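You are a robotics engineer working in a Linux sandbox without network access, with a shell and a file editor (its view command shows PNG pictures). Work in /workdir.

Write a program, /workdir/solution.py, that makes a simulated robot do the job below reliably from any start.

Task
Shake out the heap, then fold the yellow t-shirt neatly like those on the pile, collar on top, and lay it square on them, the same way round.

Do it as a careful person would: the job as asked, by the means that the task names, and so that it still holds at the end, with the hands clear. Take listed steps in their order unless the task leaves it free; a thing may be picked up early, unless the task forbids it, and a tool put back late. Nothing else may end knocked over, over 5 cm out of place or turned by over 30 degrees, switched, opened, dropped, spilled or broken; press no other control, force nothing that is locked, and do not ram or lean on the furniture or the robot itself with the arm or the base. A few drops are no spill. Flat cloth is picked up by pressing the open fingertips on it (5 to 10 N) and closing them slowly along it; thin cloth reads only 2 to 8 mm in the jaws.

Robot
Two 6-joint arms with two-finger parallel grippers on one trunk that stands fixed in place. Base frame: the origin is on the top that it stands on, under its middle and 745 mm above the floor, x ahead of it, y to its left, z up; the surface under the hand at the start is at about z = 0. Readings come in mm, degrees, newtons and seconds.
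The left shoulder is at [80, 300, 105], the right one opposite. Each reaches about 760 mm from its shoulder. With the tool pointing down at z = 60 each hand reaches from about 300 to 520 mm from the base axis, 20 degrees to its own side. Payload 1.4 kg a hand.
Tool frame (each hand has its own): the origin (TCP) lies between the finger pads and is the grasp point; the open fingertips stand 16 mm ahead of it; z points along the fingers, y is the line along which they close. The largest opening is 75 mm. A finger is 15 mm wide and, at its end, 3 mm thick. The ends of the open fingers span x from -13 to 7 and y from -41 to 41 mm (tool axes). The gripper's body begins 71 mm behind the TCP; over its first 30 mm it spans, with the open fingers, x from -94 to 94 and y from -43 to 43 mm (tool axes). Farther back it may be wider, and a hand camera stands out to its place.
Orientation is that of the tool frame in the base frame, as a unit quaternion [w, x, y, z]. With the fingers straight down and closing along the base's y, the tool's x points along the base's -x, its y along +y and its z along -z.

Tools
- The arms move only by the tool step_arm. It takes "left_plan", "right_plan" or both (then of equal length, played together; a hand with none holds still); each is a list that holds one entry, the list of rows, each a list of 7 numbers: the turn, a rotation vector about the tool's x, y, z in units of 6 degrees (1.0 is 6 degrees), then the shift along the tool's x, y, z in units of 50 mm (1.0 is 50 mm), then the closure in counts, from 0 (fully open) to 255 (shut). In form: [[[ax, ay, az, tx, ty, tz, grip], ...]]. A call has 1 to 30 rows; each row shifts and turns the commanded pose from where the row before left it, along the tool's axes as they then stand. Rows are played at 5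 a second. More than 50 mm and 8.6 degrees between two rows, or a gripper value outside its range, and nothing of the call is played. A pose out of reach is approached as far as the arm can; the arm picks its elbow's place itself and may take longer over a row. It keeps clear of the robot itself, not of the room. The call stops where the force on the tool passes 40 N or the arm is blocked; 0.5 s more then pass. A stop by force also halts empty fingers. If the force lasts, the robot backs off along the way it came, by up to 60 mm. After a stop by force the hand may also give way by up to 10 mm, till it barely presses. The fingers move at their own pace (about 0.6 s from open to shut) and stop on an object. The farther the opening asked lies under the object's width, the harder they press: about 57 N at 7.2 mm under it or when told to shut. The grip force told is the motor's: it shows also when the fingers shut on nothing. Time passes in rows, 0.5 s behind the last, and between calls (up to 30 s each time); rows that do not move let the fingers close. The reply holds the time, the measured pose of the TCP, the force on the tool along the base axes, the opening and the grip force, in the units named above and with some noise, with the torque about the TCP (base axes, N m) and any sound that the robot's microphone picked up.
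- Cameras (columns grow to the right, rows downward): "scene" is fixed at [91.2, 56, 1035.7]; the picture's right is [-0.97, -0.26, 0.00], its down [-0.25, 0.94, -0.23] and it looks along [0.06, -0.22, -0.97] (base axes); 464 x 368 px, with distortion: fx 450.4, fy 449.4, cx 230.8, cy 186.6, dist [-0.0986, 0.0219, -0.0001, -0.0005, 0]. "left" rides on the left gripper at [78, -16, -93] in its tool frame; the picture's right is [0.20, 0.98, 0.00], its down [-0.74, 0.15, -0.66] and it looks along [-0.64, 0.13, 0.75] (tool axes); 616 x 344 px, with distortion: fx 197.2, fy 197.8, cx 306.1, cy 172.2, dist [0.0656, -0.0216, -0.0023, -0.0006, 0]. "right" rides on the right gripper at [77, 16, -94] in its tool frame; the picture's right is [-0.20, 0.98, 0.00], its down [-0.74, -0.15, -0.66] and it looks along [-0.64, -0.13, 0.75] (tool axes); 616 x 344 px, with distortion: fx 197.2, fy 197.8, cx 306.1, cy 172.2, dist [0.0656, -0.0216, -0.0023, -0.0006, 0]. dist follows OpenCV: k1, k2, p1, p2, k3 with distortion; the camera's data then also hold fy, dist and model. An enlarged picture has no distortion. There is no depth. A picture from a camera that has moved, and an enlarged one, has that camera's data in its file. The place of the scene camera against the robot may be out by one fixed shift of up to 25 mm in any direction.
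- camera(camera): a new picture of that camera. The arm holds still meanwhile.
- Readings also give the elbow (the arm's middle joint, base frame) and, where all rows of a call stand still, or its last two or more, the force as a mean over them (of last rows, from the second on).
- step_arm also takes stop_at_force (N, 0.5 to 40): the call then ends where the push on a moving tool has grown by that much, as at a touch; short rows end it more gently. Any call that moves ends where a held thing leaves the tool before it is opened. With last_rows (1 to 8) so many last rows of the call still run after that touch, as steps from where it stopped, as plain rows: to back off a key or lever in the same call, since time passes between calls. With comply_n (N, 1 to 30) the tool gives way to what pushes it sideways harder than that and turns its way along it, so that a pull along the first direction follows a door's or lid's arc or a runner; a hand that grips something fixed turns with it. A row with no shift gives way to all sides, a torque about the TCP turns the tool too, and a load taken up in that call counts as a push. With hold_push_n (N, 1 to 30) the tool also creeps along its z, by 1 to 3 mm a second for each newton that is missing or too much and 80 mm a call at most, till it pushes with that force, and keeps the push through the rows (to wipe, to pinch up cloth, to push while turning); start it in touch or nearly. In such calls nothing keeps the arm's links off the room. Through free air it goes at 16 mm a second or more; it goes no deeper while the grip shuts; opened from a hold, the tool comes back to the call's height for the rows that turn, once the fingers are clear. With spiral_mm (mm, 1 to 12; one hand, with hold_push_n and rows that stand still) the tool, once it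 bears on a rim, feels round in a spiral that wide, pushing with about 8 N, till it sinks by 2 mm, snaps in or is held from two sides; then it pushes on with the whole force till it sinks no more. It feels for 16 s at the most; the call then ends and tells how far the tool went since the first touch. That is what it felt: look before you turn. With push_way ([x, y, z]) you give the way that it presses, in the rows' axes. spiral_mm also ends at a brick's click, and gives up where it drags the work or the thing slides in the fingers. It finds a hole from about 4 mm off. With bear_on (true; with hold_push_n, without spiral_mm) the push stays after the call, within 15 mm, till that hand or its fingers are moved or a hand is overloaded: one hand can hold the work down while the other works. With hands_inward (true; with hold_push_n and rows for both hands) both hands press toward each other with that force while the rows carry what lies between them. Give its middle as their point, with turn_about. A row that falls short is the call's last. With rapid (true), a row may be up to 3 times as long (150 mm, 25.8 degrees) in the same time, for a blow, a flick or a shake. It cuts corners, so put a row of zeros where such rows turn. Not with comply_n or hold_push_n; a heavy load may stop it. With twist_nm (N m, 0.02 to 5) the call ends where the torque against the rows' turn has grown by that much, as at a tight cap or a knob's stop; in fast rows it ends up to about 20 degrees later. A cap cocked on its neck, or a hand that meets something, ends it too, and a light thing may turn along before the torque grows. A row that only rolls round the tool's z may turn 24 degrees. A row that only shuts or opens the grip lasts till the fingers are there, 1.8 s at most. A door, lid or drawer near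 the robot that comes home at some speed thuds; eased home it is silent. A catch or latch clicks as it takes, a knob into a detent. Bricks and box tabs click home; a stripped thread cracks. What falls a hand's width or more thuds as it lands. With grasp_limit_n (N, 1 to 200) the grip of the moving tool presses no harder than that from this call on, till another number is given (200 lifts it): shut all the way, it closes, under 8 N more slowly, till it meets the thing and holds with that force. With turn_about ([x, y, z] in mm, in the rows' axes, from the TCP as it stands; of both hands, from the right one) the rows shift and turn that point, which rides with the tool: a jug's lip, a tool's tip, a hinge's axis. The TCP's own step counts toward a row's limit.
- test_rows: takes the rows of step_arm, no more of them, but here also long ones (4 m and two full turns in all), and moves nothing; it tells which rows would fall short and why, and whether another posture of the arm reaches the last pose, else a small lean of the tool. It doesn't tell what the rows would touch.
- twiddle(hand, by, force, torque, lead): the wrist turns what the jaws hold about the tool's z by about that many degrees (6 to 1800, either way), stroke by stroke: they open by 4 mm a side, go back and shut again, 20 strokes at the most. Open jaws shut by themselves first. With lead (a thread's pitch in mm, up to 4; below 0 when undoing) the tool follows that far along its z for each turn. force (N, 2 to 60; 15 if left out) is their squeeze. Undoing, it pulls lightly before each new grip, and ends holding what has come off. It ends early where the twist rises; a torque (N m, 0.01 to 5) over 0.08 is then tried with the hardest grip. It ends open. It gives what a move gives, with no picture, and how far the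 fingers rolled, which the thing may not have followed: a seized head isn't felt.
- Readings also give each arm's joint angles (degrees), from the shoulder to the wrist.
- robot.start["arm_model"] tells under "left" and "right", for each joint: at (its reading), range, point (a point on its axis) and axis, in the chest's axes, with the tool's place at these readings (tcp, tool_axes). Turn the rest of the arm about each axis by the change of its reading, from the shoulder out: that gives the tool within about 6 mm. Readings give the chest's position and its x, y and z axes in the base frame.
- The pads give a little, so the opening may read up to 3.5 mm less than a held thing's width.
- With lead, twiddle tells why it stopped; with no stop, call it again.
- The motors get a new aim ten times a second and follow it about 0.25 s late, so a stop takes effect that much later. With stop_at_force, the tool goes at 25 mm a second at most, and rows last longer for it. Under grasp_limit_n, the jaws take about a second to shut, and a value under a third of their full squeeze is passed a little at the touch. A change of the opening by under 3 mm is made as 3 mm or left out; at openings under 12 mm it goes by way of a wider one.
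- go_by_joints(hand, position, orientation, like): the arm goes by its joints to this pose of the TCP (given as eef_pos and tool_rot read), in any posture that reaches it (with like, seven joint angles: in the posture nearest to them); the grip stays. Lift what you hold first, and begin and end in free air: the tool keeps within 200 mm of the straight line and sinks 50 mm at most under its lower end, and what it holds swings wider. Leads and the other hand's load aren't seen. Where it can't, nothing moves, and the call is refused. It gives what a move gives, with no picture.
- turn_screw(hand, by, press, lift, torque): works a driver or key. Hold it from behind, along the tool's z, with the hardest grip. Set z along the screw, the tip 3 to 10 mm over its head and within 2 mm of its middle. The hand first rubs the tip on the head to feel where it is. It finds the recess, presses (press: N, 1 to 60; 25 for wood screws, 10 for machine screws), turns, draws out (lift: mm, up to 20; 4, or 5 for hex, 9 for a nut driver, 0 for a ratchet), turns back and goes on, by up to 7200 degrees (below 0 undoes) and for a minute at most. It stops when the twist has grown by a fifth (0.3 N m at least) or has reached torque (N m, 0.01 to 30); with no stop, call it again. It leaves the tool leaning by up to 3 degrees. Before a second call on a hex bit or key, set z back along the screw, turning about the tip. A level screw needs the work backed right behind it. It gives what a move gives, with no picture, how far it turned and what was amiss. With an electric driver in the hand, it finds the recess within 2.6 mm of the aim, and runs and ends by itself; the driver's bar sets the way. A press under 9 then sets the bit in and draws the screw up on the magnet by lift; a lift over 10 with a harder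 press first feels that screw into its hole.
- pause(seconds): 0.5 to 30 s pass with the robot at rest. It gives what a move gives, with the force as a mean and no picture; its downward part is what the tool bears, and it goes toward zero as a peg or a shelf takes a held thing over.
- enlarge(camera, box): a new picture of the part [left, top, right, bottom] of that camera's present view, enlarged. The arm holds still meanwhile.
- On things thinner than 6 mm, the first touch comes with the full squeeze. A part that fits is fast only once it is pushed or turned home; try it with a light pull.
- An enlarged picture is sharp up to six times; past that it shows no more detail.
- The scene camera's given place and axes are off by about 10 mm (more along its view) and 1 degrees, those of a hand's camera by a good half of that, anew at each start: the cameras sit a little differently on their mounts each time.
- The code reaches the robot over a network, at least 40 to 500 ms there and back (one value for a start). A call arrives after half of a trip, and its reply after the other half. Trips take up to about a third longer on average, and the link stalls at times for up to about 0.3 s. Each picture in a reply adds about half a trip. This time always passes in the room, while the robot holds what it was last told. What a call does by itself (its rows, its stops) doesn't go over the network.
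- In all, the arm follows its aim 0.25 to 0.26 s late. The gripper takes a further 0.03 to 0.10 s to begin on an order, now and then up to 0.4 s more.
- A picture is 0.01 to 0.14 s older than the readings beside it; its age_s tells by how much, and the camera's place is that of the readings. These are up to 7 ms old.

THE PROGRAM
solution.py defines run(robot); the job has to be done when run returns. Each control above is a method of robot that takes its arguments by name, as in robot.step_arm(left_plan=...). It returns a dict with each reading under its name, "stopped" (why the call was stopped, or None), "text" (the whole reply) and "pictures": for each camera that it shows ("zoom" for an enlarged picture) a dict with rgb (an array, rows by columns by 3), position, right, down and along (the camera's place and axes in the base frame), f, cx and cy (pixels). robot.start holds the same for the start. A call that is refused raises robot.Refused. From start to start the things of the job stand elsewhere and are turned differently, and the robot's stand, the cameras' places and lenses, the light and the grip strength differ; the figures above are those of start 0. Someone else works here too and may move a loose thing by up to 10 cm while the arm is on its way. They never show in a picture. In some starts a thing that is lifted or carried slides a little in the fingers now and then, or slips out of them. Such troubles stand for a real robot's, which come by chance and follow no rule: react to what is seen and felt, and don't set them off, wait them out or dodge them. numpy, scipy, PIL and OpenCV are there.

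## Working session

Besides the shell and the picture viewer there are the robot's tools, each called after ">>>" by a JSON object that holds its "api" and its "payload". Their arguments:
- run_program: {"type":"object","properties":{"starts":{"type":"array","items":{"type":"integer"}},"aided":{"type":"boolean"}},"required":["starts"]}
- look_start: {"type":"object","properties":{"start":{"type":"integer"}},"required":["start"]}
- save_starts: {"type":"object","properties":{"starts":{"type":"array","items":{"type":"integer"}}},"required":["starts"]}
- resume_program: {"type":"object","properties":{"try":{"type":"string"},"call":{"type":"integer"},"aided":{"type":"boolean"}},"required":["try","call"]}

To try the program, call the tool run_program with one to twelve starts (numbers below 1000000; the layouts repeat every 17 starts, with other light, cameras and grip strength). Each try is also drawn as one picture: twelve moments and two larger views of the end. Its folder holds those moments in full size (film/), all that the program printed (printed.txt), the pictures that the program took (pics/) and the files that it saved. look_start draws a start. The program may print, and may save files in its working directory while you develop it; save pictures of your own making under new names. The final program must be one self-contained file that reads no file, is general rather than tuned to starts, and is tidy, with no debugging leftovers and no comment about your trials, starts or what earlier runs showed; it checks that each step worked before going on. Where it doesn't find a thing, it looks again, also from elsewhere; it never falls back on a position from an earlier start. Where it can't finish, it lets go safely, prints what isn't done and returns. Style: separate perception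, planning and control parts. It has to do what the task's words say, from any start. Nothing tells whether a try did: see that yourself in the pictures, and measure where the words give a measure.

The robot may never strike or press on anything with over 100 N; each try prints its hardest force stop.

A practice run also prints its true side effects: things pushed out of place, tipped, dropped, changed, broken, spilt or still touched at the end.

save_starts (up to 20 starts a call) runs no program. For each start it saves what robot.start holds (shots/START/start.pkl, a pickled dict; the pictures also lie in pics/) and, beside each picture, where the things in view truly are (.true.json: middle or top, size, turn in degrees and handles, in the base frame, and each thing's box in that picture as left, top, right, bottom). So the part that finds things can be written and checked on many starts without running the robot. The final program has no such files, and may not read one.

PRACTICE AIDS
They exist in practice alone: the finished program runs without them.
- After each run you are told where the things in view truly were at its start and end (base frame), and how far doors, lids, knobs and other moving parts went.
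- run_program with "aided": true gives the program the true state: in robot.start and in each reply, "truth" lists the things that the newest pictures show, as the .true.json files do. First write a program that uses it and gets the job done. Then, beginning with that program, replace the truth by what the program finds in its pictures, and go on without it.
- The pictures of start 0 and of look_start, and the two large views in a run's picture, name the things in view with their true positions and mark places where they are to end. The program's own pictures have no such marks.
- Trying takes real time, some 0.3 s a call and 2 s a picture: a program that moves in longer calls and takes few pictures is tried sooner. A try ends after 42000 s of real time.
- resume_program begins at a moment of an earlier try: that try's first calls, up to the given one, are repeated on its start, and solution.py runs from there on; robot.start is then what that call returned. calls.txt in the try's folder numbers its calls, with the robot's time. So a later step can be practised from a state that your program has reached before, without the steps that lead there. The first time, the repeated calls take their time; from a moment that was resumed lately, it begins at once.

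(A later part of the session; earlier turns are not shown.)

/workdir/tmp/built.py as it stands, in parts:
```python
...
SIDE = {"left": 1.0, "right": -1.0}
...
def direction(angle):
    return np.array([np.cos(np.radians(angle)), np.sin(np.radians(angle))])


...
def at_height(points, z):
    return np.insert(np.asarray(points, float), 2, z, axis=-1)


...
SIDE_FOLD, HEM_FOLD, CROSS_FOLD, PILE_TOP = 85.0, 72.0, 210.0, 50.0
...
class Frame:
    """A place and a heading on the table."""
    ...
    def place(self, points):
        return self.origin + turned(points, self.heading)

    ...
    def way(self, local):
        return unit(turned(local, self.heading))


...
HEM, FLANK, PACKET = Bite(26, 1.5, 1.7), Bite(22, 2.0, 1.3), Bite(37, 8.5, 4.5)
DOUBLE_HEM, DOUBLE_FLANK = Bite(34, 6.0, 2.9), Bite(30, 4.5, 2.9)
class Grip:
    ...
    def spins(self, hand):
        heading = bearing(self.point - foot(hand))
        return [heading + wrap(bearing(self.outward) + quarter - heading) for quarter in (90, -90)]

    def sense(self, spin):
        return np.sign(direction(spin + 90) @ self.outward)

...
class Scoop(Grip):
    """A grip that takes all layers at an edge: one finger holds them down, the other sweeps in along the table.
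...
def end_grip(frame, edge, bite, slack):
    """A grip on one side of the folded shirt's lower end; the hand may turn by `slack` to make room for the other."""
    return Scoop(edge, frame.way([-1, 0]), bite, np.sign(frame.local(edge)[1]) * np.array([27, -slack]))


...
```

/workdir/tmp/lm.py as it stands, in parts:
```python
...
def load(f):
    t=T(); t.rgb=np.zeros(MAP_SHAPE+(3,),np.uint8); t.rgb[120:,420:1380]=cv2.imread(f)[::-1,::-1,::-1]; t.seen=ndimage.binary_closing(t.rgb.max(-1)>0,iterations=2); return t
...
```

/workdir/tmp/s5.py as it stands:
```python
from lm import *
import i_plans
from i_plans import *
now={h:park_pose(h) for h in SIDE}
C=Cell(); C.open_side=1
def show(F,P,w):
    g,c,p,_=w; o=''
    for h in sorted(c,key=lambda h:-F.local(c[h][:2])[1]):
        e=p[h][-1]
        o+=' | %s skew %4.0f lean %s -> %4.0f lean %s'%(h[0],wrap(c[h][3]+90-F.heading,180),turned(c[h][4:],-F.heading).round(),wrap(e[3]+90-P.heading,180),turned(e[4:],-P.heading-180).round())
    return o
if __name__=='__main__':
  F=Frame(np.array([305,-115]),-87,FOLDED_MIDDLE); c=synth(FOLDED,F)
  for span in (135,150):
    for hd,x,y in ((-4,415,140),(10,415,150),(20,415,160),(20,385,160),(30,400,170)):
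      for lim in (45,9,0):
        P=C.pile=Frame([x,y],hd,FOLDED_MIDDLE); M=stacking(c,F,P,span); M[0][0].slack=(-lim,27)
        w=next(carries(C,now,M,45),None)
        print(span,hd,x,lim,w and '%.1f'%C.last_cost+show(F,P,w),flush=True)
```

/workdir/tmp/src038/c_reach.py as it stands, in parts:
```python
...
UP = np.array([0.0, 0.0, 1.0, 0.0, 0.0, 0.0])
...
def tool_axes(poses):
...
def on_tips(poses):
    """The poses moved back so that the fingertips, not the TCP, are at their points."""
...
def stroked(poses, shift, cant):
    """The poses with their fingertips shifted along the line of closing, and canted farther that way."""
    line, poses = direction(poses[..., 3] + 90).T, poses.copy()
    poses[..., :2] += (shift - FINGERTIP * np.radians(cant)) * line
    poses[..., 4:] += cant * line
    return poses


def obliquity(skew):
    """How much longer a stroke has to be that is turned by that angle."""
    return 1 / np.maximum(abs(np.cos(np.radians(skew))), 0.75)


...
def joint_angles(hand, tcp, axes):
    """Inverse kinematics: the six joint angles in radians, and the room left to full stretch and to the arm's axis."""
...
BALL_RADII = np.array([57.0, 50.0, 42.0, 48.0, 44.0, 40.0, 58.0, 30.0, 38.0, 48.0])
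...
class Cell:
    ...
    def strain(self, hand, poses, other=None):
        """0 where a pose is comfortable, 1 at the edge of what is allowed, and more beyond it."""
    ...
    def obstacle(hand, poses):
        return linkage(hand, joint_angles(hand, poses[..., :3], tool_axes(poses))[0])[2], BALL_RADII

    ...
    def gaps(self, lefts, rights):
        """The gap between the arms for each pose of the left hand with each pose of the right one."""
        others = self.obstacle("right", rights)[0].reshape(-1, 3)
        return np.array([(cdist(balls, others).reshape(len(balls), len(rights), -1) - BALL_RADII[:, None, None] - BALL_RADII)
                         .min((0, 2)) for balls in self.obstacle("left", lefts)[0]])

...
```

View /workdir/tmp/a.png

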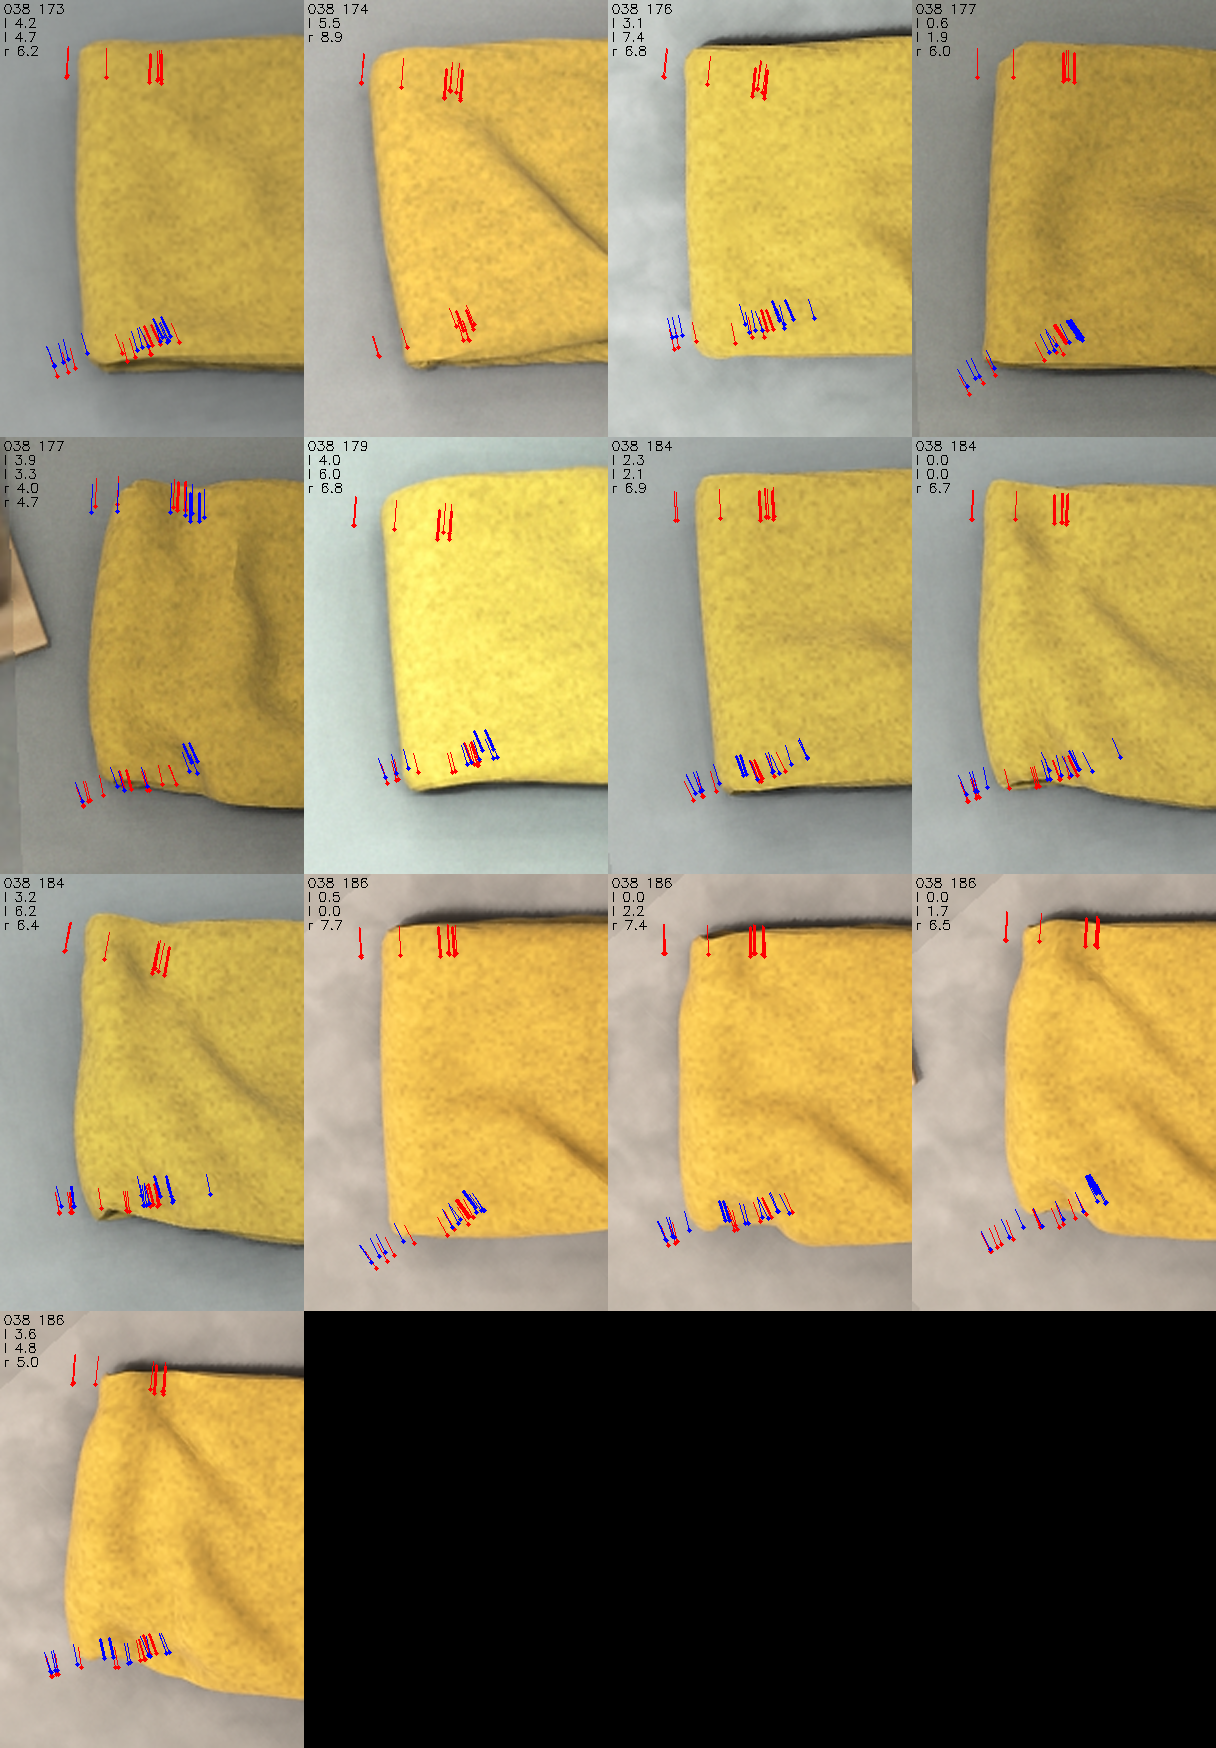

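```bash
cd /workdir/tmp; cat > v8.py <<'E'
from s5 import *
import c_reach
C.pile=None
def poses(F,h,v,skew,tilts=np.arange(-56,57,2.)):
    g=end_grip(F,F.place([CROSS_FOLD,v]),PACKET,0); out=[]
    for spin in g.spins(h):
        se=g.sense(spin); sp=spin+skew; L=tilts[:,None]*direction(sp)-se*(g.dip+g.roll)*direction(sp+90)
        P=on_tips(np.c_[np.tile(at_height(g.point,0.),(len(L),1)),np.full(len(L),sp),L]); Q=np.stack([P,stroked(P,se*g.sweep*obliquity(skew),se*g.roll)-4*UP],1)
        out.append(Q[C.strain(h,Q).max(1)<.85])
    return np.concatenate(out)
def gap(F,span,sl,sr,shift=4):
    A,B=poses(F,'left',shift-span/2,sl),poses(F,'right',shift+span/2,sr)
    if not len(A) or not len(B): return -99,None
    G=np.minimum(*(C.gaps(A[:,k],B[:,k]) for k in (0,1))); i,j=np.unravel_index(G.argmax(),G.shape); return G[i,j],(A[i,0],B[j,0])
if __name__=='__main__':
  for hd,x,y in ((-88,305,-5),(-88,305,-35),(-94,310,-35),(-94,310,-55)):
    F=Frame([x,y],hd,[CROSS_FOLD,0]); print(hd,x,y,'span 120: rows left skew, cols right skew -27..27')
    for sl in (-18,-9,0,9,18,27): print('%4d'%sl,' '.join('%4.0f'%gap(F,120,sl,sr)[0] for sr in (-27,-18,-9,0,9,18,27)))
    g,(a,b)=gap(F,120,0,0); print(a.round(),b.round()); B=[C.obstacle(h,p)[0] for h,p in zip(SIDE,(a,b))]; G=cdist(*B)-BALL_RADII[:,None]-BALL_RADII; print(np.unravel_index(G.argmin(),G.shape),[np.degrees(joint_angles(h,p[:3],tool_axes(p))[0]).round() for h,p in zip(SIDE,(a,b))],[q[:,2].round() for q in B])
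E
python v8.py; python - <<'E'
import pickle
s=pickle.load(open('/workdir/shots/0/start.pkl','rb')); print([j['range'] for j in s['arm_model']['left']['joints']] if 'joints' in s['arm_model']['left'] else s['arm_model']['left'])
E
```

```text
-88 305 -5 span 120: rows left skew, cols right skew -27..27
 -18   25    8   -2   -9  -16  -16  -12
  -9   32   15    7   -0   -8   -9   -8
   0   33   23   10    3    0    2    9
   9   39   29   19   12    5    3   10
  18   40   33   25   17    9    7   12
  27   36   41   26   21   13   14   17
[240. -41.  15.   2.  42. -13.] [371. -36.  16.   2.  -1. -15.]
(np.int64(6), np.int64(7)) [array([-71.,  11., 126.,  14.,  35., -64.]), array([ 41.,  54.,  52.,  84., -10.,  40.])] [array([364., 366., 304., 227., 195., 163., 116.,  34.,  60., 235.]), array([259., 302., 277., 248., 163., 175., 111., 104.,  59., 182.])]
-88 305 -35 span 120: rows left skew, cols right skew -27..27
 -18   29   17    5   -1   -9  -10   -9
  -9   36   24   13    7    0    3   11
   0   43   31   20   14    6    4   10
   9   43   36   26   20   12    9   12
  18   38   35   23   18   14   14   15
  27   33   35   25   18   16   14   16
[239. -71.  15.   2.  44. -13.] [372. -66.  16.   2.  -5. -15.]
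(np.int64(6), np.int64(7)) [array([-74.,  17., 119.,  15.,  38., -66.]), array([37., 52., 56., 84., -8., 36.])] [array([358., 361., 300., 224., 192., 160., 114.,  29.,  60., 232.]), array([266., 305., 278., 244., 157., 172., 108., 110.,  57., 186.])]
-94 310 -35 span 120: rows left skew, cols right skew -27..27
 -18   37   17    5   -1   -9  -10  -11
  -9   43   24   13    7   -1   -3   -6
   0   49   31   20   14    6    6   12
   9   53   38   26   20   12    9   11
  18   48   43   31   25   16   14   14
  27   39   41   30   25   19   19   20
[241. -64.  15.  -4.  43. -18.] [373. -73.  16.  -4.  -7. -14.]
(np.int64(6), np.int64(7)) [array([-72.,  13., 124.,   8.,  34., -58.]), array([35., 52., 58., 84., -7., 40.])] [array([362., 362., 299., 221., 196., 160., 114.,  29.,  60., 233.]), array([269., 307., 279., 243., 156., 172., 108., 110.,  57., 187.])]
-94 310 -55 span 120: rows left skew, cols right skew -27..27
 -18   37   24   13    3   -5   -6   -6
  -9   43   31   21   11    3    1    0
   0   49   38   27   18   10    7   12
   9   51   44   33   24   16   13   12
  18   42   37   30   25   20   17   17
  27   35   39   26   22   19   17   18
[241. -84.  15.  -4.  43. -18.] [374. -93.  16.  -4.  -9. -14.]
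(np.int64(6), np.int64(7)) [array([-73.,  17., 119.,  10.,  34., -59.]), array([32., 50., 61., 84., -7., 37.])] [array([357., 360., 298., 222., 196., 160., 114.,  29.,  60., 231.]), array([274., 310., 279., 241., 152., 169., 106., 112.,  56., 189.])]
{'at': [0.12, 50.21, 0.0, 32.56, 68.21, 89.87, -0.16], 'range': [[-148.0, 173.0], [-88.0, 118.0], [0.0, 0.0], [2.0, 175.0], [-88.0, 88.0], [2.0, 178.0], [-118.0, 118.0]], 'point': [[60.0, 300.0, -40.9], [80.0, 299.9, 0.0], [80.0, 299.9, 0.0], [282.9, 299.5, 169.0], [518.4, 299.0, 259.3], [588.8, 298.9, 213.8], [571.4, 298.8, 163.8]], 'axis': [[0.0, 0.0, -1.0], [0.0021, 1.0, 0.0], [0.0, 0.0, 0.0], [0.0021, 1.0, 0.0], [0.0021, 1.0, 0.0], [0.8745, -0.0019, 0.4851], [-0.4851, 0.0033, 0.8745]], 'slides': [False, False, False, False, False, False, False], 'tcp': [596.5, 298.6, 27.9], 'tool_axes': [[-0.8744, 0.0047, -0.4851], [0.0057, 1.0, -0.0006], [0.4851, -0.0033, -0.8745]]}
```

```bash
cd /workdir; cd tmp; python u1.py 038 173,174,176,177,179,184,186,186:1,180,180:1,180:2,180:3 h2 1.9 | cut -c1-200
```

```text
173 l  [g48 z-3/1 F6] [g48 z-4/0 F8] [g29 z-4/0 F11] [g3 z-1/-1 F14] lag 5.0 gap 3.4 [1.9 5.6 0.6]
173 r  [g47 z-3/2 F19] [g47 z-1/3 F11] [g29 z-1/3 F7] [g4 z2/3 F8] lag -1.1 gap 3.6 [1.4 0.1 5.4]
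174 l  [g48 z-3/1 F1] [g48 z-5/-1 F6] [g48 z-6/-2 F9] [g30 z-5/-1 F12] [g4 z-3/-2 F16] lag 1.3 gap 3.7 [ 0.8  1.  -0.8]
174 r  [g47 z-3/1 F14] [g30 z-3/-0 F10] [g29 z-2/0 F8] [g0 z-0/-0 F4] lag 1.3 gap 0.0 [-3.2 -2.8  2.7]
174 r  [g12 z-1/1 F4] [g59 z-3/4 F17] [g37 z-4/1 F16] [g37 z-3/1 F8] [g2 z-1/-0 F5] lag -0.7 gap 2.2 [ 6.  -7.2  2.4]
176 l  [g48 z1/4 F2] [g48 z-2/2 F3] [g48 z-3/0 F7] [g48 z-3/0 F13] [g30 z-4/-0 F14] [g3 z-2/-1 F19] lag 6.7 gap 3.4 [6.7 2.4 0.4]
176 r  [g48 z-0/3 F5] [g48 z-1/2 F11] [g30 z-1/1 F11] [g30 z-0/1 F6] [g0 z-1/-1 F5] lag 10.0 gap 0.0 [-13.1  -1.9   2.2]
176 r  [g12 z-1/1 F8] [g60 z-1/4 F7] [g60 z-2/3 F11] [g38 z-2/2 F11] [g38 z-1/1 F8] [g38 z-1/2 F6] [g2 z0/1 F3] lag -0.1 gap 2.5 [ 4.2 -8.7  3.7]
177 l  [g48 z-1/2 F7] [g48 z-1/2 F7] [g48 z-1/2 F11] [g30 z-2/2 F12] [g3 z0/1 F16] lag -0.7 gap 3.2 [-3.1  2.7  2.3]
177 r  [g47 z-0/4 F22] [g47 z1/5 F12] [g29 z1/3 F11] [g30 z1/3 F8] [g29 z1/4 F5] [g2 z1/2 F3] lag -0.6 gap 1.8 [-2.7 -5.3  4.5]
177 r  [g12 z2/4 F3] [g60 z-1/8 F24] [g60 z0/9 F14] [g37 z0/5 F14] [g37 z1/5 F10] [g37 z1/6 F6] [g2 z2/3 F5] lag -3.8 gap 1.8 [ 8.7 -8.5  5.4]
179 l  [g48 z-1/2 F1] [g48 z-2/1 F8] [g48 z-3/1 F9] [g27 z-3/0 F13] [g4 z-1/-0 F13] lag 2.3 gap 3.8 [1.9 1.3 1. ]
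179 r  [g47 z7/9 F1] [g47 z1/4 F1] [g47 z-3/-0 F6] [g47 z-3/-1 F10] [g30 z-3/-1 F8] [g2 z-2/-2 F5] lag 12.5 gap 1.8 [-9.8  7.9  1.3]
179 r  [g12 z-3/-1 F4] [g12 z13/15 F-1] [g60 z5/8 F2] [g60 z-1/2 F1] [g60 z-3/-0 F9] [g60 z-4/-1 F12] [g37 z-4/-1 F10] [g3 z-1/-1 F8] lag 11.3 gap 2.8 [0.1 6.2 1.8]
184 l  [g50 z-2/1 F1] [g50 z-4/-1 F7] [g50 z-4/-1 F11] [g30 z-5/-1 F10] [g3 z-2/-2 F15] lag 11.5 gap 3.0 [11.5  3.2 -1.2]
184 r  [g48 z0/3 F2] [g47 z-1/2 F11] [g30 z-1/2 F8] [g2 z1/1 F6] lag 8.0 gap 2.1 [-7.5  3.1  3.8]
184 r  [g12 z-1/1 F5] [g60 z-0/5 F7] [g60 z-1/4 F11] [g37 z-1/2 F10] [g37 z-1/2 F8] [g4 z1/2 F4] lag 6.3 gap 3.9 [ 0.1 -3.3  4.3]
186 l  [g48 z0/4 F2] [g48 z-3/1 F1] [g48 z-5/-1 F6] [g48 z-5/-1 F10] [g30 z-5/-1 F12] [g4 z-3/-2 F16] lag 0.6 gap 3.6 [-0.2  1.3 -0.7]
186 r  [g48 z-0/3 F1] [g48 z-2/1 F10] [g30 z-2/0 F9] [g30 z-2/0 F7] [g0 z-1/-1 F3] lag 4.5 gap 0.0 [-7.5 -3.2  2.5]
186 r  [g12 z-1/1 F5] [g60 z-1/5 F8] [g60 z-2/4 F11] [g37 z-2/2 F11] [g37 z-2/2 F7] [g1 z-1/-1 F4] lag 4.0 gap 1.2 [-0.4 -8.1  2.3]
186 l  [g47 z-2/2 F-0] [g47 z-4/-1 F4] [g47 z-5/-2 F9] [g29 z-5/-2 F13] [g4 z-3/-3 F15] lag 3.0 gap 4.1 [ 1.4  3.1 -1.8]
186 r  [g47 z-1/2 F10] [g29 z-1/1 F8] [g0 z-2/-2 F4] lag 6.2 gap 0.0 [-8.6 -1.7  1.3]
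186 r  [g12 z-1/1 F2] [g59 z-2/4 F12] [g37 z-2/2 F8] [g37 z-2/2 F7] [g37 z-1/3 F5] [g2 z-1/-0 F3] lag -1.4 gap 2.2 [ 6.2 -8.1  2.6]
180 l  [g48 z0/3 F2] [g48 z-2/1 F3] [g48 z-3/0 F8] [g29 z-4/-0 F13] [g4 z-2/-1 F18] lag 4.6 gap 3.5 [3.3 3.3 0.3]
180 r  [g47 z-1/3 F11] [g30 z-1/2 F8] [g30 z-0/2 F8] [g0 z1/1 F4] lag 4.4 gap 0.0 [-7.3 -2.7  3.6]
180 r  [g12 z-0/2 F6] [g59 z-1/5 F12] [g37 z-1/3 F10] [g37 z-1/3 F10] [g2 z1/1 F4] lag 2.4 gap 1.9 [ 2.7 -6.3  4.3]
180 l  [g48 z-1/2 F2] [g48 z-3/1 F10] [g29 z-3/1 F6] [g4 z-1/-0 F10] lag 4.4 gap 3.5 [2.4 4.2 0.5]
180 r  [g48 z-1/3 F11] [g30 z-1/2 F8] [g30 z-0/2 F8] [g0 z-1/-1 F6] lag 13.6 gap 0.0 [-16.2   1.    1.8]
180 r  [g12 z-1/1 F7] [g59 z-1/3 F15] [g37 z-2/1 F15] [g37 z-1/1 F9] [g37 z-0/2 F5] [g0 z-1/-1 F3] lag 5.7 gap 0.0 [-2.5 -7.6  2.2]
180 l  [g49 z0/3 F2] [g50 z-2/1 F5] [g49 z-3/0 F10] [g31 z-3/1 F10] [g4 z-1/-0 F16] lag 3.2 gap 3.5 [ 1.1  4.9 -0.3]
180 r  [g48 z-1/2 F12] [g30 z-1/1 F10] [g30 z-1/2 F7] [g0 z-1/-1 F6] lag 11.7 gap 0.0 [-15.3  -0.9   2. ]
180 r  [g12 z-1/1 F8] [g60 z-2/2 F15] [g37 z-2/1 F13] [g37 z-1/2 F8] [g37 z-0/2 F6] [g0 z-1/-1 F6] lag 2.6 gap 0.0 [ -0.7 -10.3   2.1]
180 l  [g49 z-1/3 F2] [g49 z-2/1 F5] [g49 z-3/1 F8] [g30 z-3/1 F13] [g4 z-1/-0 F17] lag 3.5 gap 3.5 [ 1.4  5.  -0.3]
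180 r  [g48 z-1/3 F12] [g30 z-1/2 F8] [g30 z-0/2 F8] [g0 z-1/-1 F5] lag 8.1 gap 0.0 [-12.2  -3.1   2.2]
180 r  [g12 z0/2 F2] [g59 z-2/4 F15] [g37 z-2/2 F14] [g38 z-1/2 F9] [g38 z-0/3 F4] [g0 z-1/-1 F3] lag 0.2 gap 0.0 [  0.7 -12.8   2.2]
```

View /workdir/tmp/a.png

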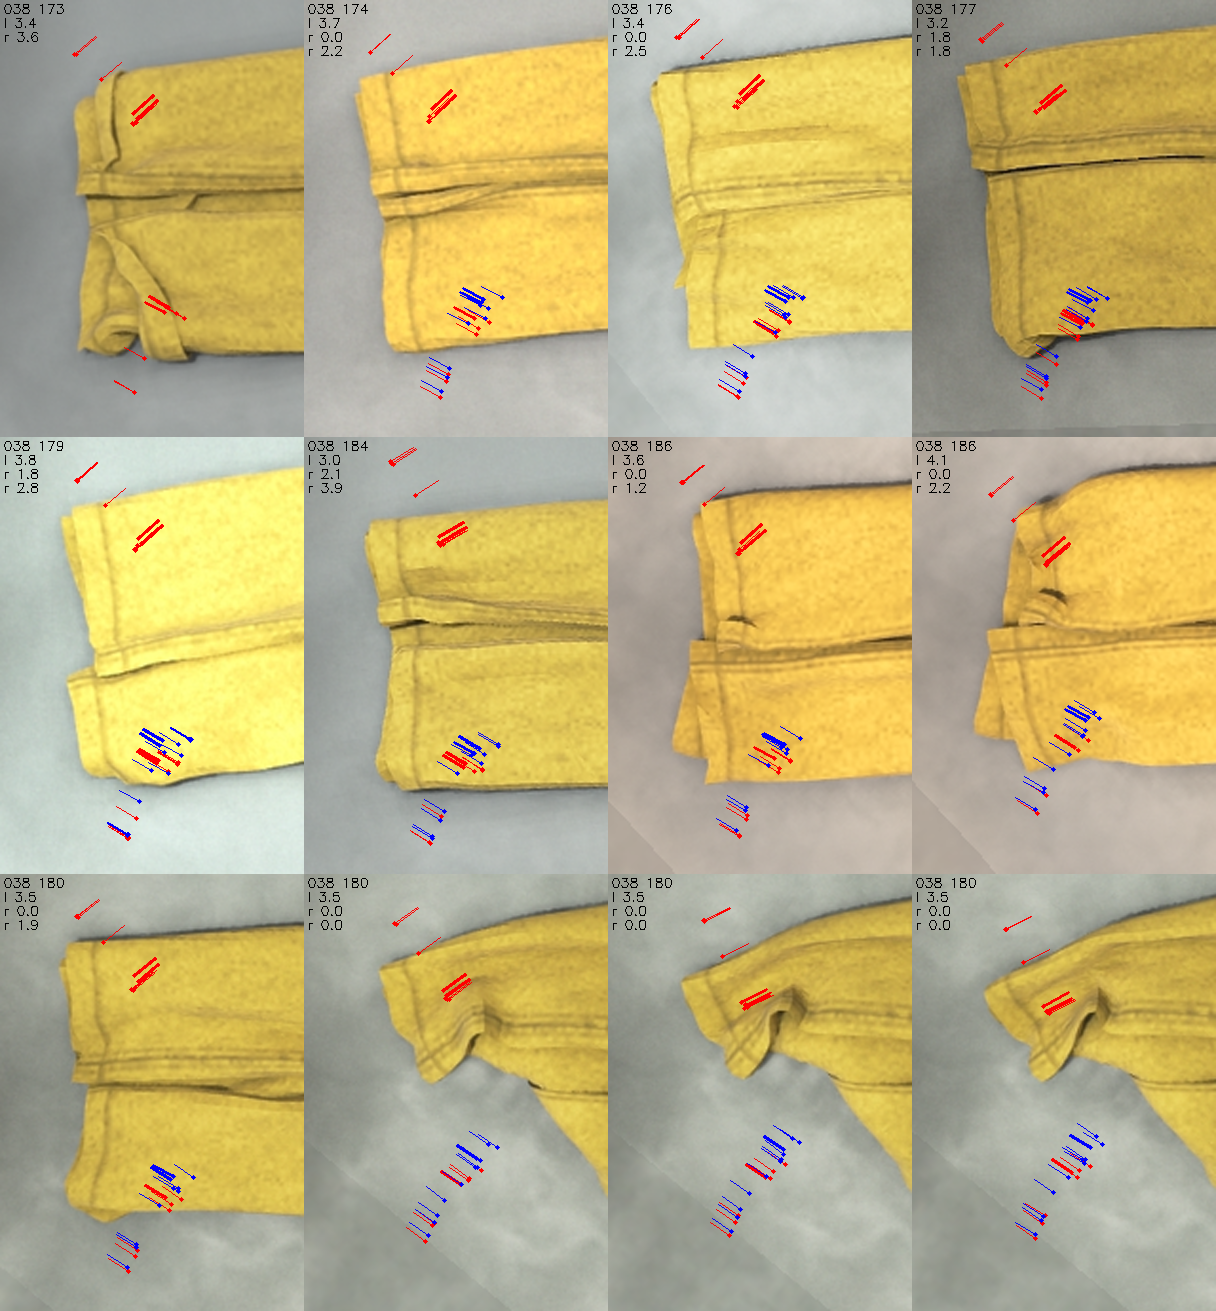

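```bash
cd /workdir/tmp; cat > v9.py <<'E'
from s5 import *
C.pile=None; C.open_side=-1
def poses(F,h,u,v,skew,tilts=np.arange(-56,57,2.)):
    g=Scoop(F.place([u,v])+30*F.way(direction(180-np.sign(v)*skew)),F.way(direction(180-np.sign(v)*skew)),DOUBLE_FLANK); out=[]
    for sp in g.spins(h):
        se=g.sense(sp); L=tilts[:,None]*direction(sp)-se*(g.dip+g.roll)*direction(sp+90)
        P=on_tips(np.c_[np.tile(at_height(g.point,0.),(len(L),1)),np.full(len(L),sp),L]); Q=np.stack([P,stroked(P,se*g.sweep,se*g.roll)-4*UP],1)
        out.append(Q[C.strain(h,Q).max(1)<.85])
    return np.concatenate(out)
def gap(F,span,sl,sr,u=36):
    A,B=poses(F,'left',u,span/2,sl),poses(F,'right',u,-span/2,sr)
    if not len(A) or not len(B): return -99,None
    G=np.minimum(*(C.gaps(A[:,k],B[:,k]) for k in (0,1))); i,j=np.unravel_index(G.argmax(),G.shape); return G[i,j],(A[i,0],B[j,0])
K=(-18,-9,0,9,18,27,36,45,63,81)
for x,span in ((135,110),(155,110),(175,110),(155,90)):
    F=Frame([x,0],-3); print(x,span,'rows left skew (outboard), cols right',K)
    for sl in K: print('%4d'%sl,' '.join('%4.0f'%gap(F,span,sl,sr)[0] for sr in K))
    print([p.round() for p in gap(F,span,9,9)[1]])
E
python v9.py; grep -h "located side \|located tuck\|located hem" ../runs/038_start{172,178,181,185}/log.txt | cut -c1-70
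```

```text
135 110 rows left skew (outboard), cols right (-18, -9, 0, 9, 18, 27, 36, 45, 63, 81)
 -18  -58  -55  -51  -51  -47  -27  -24  -25  -23  -10
  -9  -55  -58  -55  -50  -47  -21  -20  -20  -19  -10
   0  -50  -54  -55  -54  -46  -23  -21  -20  -18  -14
   9   -1  -11   -6    5   51   72   72   71   67   61
  18   39   34   38   45   73   90   90   89   85   82
  27   41   36   39   47   74   90   90   89   85   82
  36   41   36   40   48   74   90   89   88   84   81
  45   41   36   40   47   73   89   88   87   82   79
  63   35   30   34   41   66   84   84   82   76   75
  81   31   26   30   37   63   82   81   79   75   63
[array([ 173.,   62.,   16., -102.,    4.,  -33.]), array([166., -63.,  17.,  96.,   8.,  21.])]
155 110 rows left skew (outboard), cols right (-18, -9, 0, 9, 18, 27, 36, 45, 63, 81)
 -18  -58  -55  -49  -45  -27  -20  -16  -17  -18   -8
  -9  -55  -58  -50  -47  -26  -20  -19  -19  -19  -11
   0   -7   -8    5   45   68   69   69   69   65   59
   9   36   36   44   68   89   89   89   88   85   81
  18   39   39   46   70   90   90   90   89   85   82
  27   41   40   48   72   90   90   90   89   85   82
  36   41   41   48   72   90   90   89   88   84   81
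  45   41   40   48   71   89   89   88   87   82   79
  63   33   32   40   63   84   84   84   82   76   75
  81   31   31   38   61   82   82   81   79   75   65
[array([ 193.,   64.,   15., -102.,    2.,  -43.]), array([186., -65.,  16.,  96.,   7.,  33.])]
175 110 rows left skew (outboard), cols right (-18, -9, 0, 9, 18, 27, 36, 45, 63, 81)
 -18  -20  -13   24   49   52   53   54   54   48   44
  -9   17   24   50   70   72   74   75   74   68   65
   0   40   45   66   86   88   88   88   87   82   80
   9   45   49   70   88   89   89   89   88   84   81
  18   48   51   72   89   90   90   90   89   84   82
  27   49   53   73   89   90   90   90   89   84   82
  36   50   53   73   89   90   90   89   88   84   81
  45   50   53   73   88   89   89   88   87   82   79
  63   42   45   65   83   84   84   84   82   74   75
  81   40   43   63   81   82   82   81   79   75   67
[array([ 213.,   64.,   15., -102.,    2.,  -43.]), array([207., -68.,  15.,  96.,   6.,  43.])]
155 90 rows left skew (outboard), cols right (-18, -9, 0, 9, 18, 27, 36, 45, 63, 81)
 -18  -58  -55  -53  -49  -40  -24  -21  -21  -21  -20
  -9  -36  -37  -23   20   36   37   38   38   36   28
   0    2    1   13   42   56   57   58   57   54   48
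   9   25   25   33   57   69   70   69   68   65   62
  18   28   27   35   59   70   70   70   69   65   62
  27   30   29   36   60   70   70   70   69   65   62
  36   30   30   37   60   70   70   69   68   64   61
  45   30   30   37   59   69   69   68   67   62   60
  63   22   21   29   52   65   65   64   62   57   57
  81   21   20   27   50   62   62   61   60   57   47
[array([ 193.,   54.,   15., -102.,    2.,  -43.]), array([187., -56.,  16.,  96.,   7.,  37.])]
# located hem [153.8  -3.5] -0.2 0.74 138369.0
# located hem [151.8  -3.2] -0.2 0.74 138280.0
# located side [142.4   2.4] -1.3 0.95 108450.0
# located side [130.   -6.2] 0.4 0.9 70141.0
# located tuck [127.9  -4.2] -1.0 0.94 69327.0
# located hem [162.4  -7.6] 1.7 1.0 148672.0
# located hem [161.1  -9. ] 2.1 1.0 148073.0
# located side [157.7  -6.9] 1.4 0.96 104956.0
# located side [147.   -8.7] 2.8 0.99 66916.0
# located hem [135.4  -8.5] -0.5 0.61 154170.0
# located hem [133.1  -5. ] -0.5 1.0 148433.0
# located hem [137.1  -5.4] -6.3 0.84 144559.0
# located side [130.6  -5.3] -6.2 0.73 101810.0
# located side [120.   -6.8] -6.0 0.79 66978.0
# located tuck [117.4 -14.8] -3.1 0.89 65775.0
# located hem [144.9  -5.8] 1.2 0.96 152060.0
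# located hem [145.4  -6.4] 1.6 0.96 152667.0
# located side [141.6  -7.8] 1.6 0.95 104239.0
# located side [131.7 -16.1] 4.6 0.84 64322.0
```

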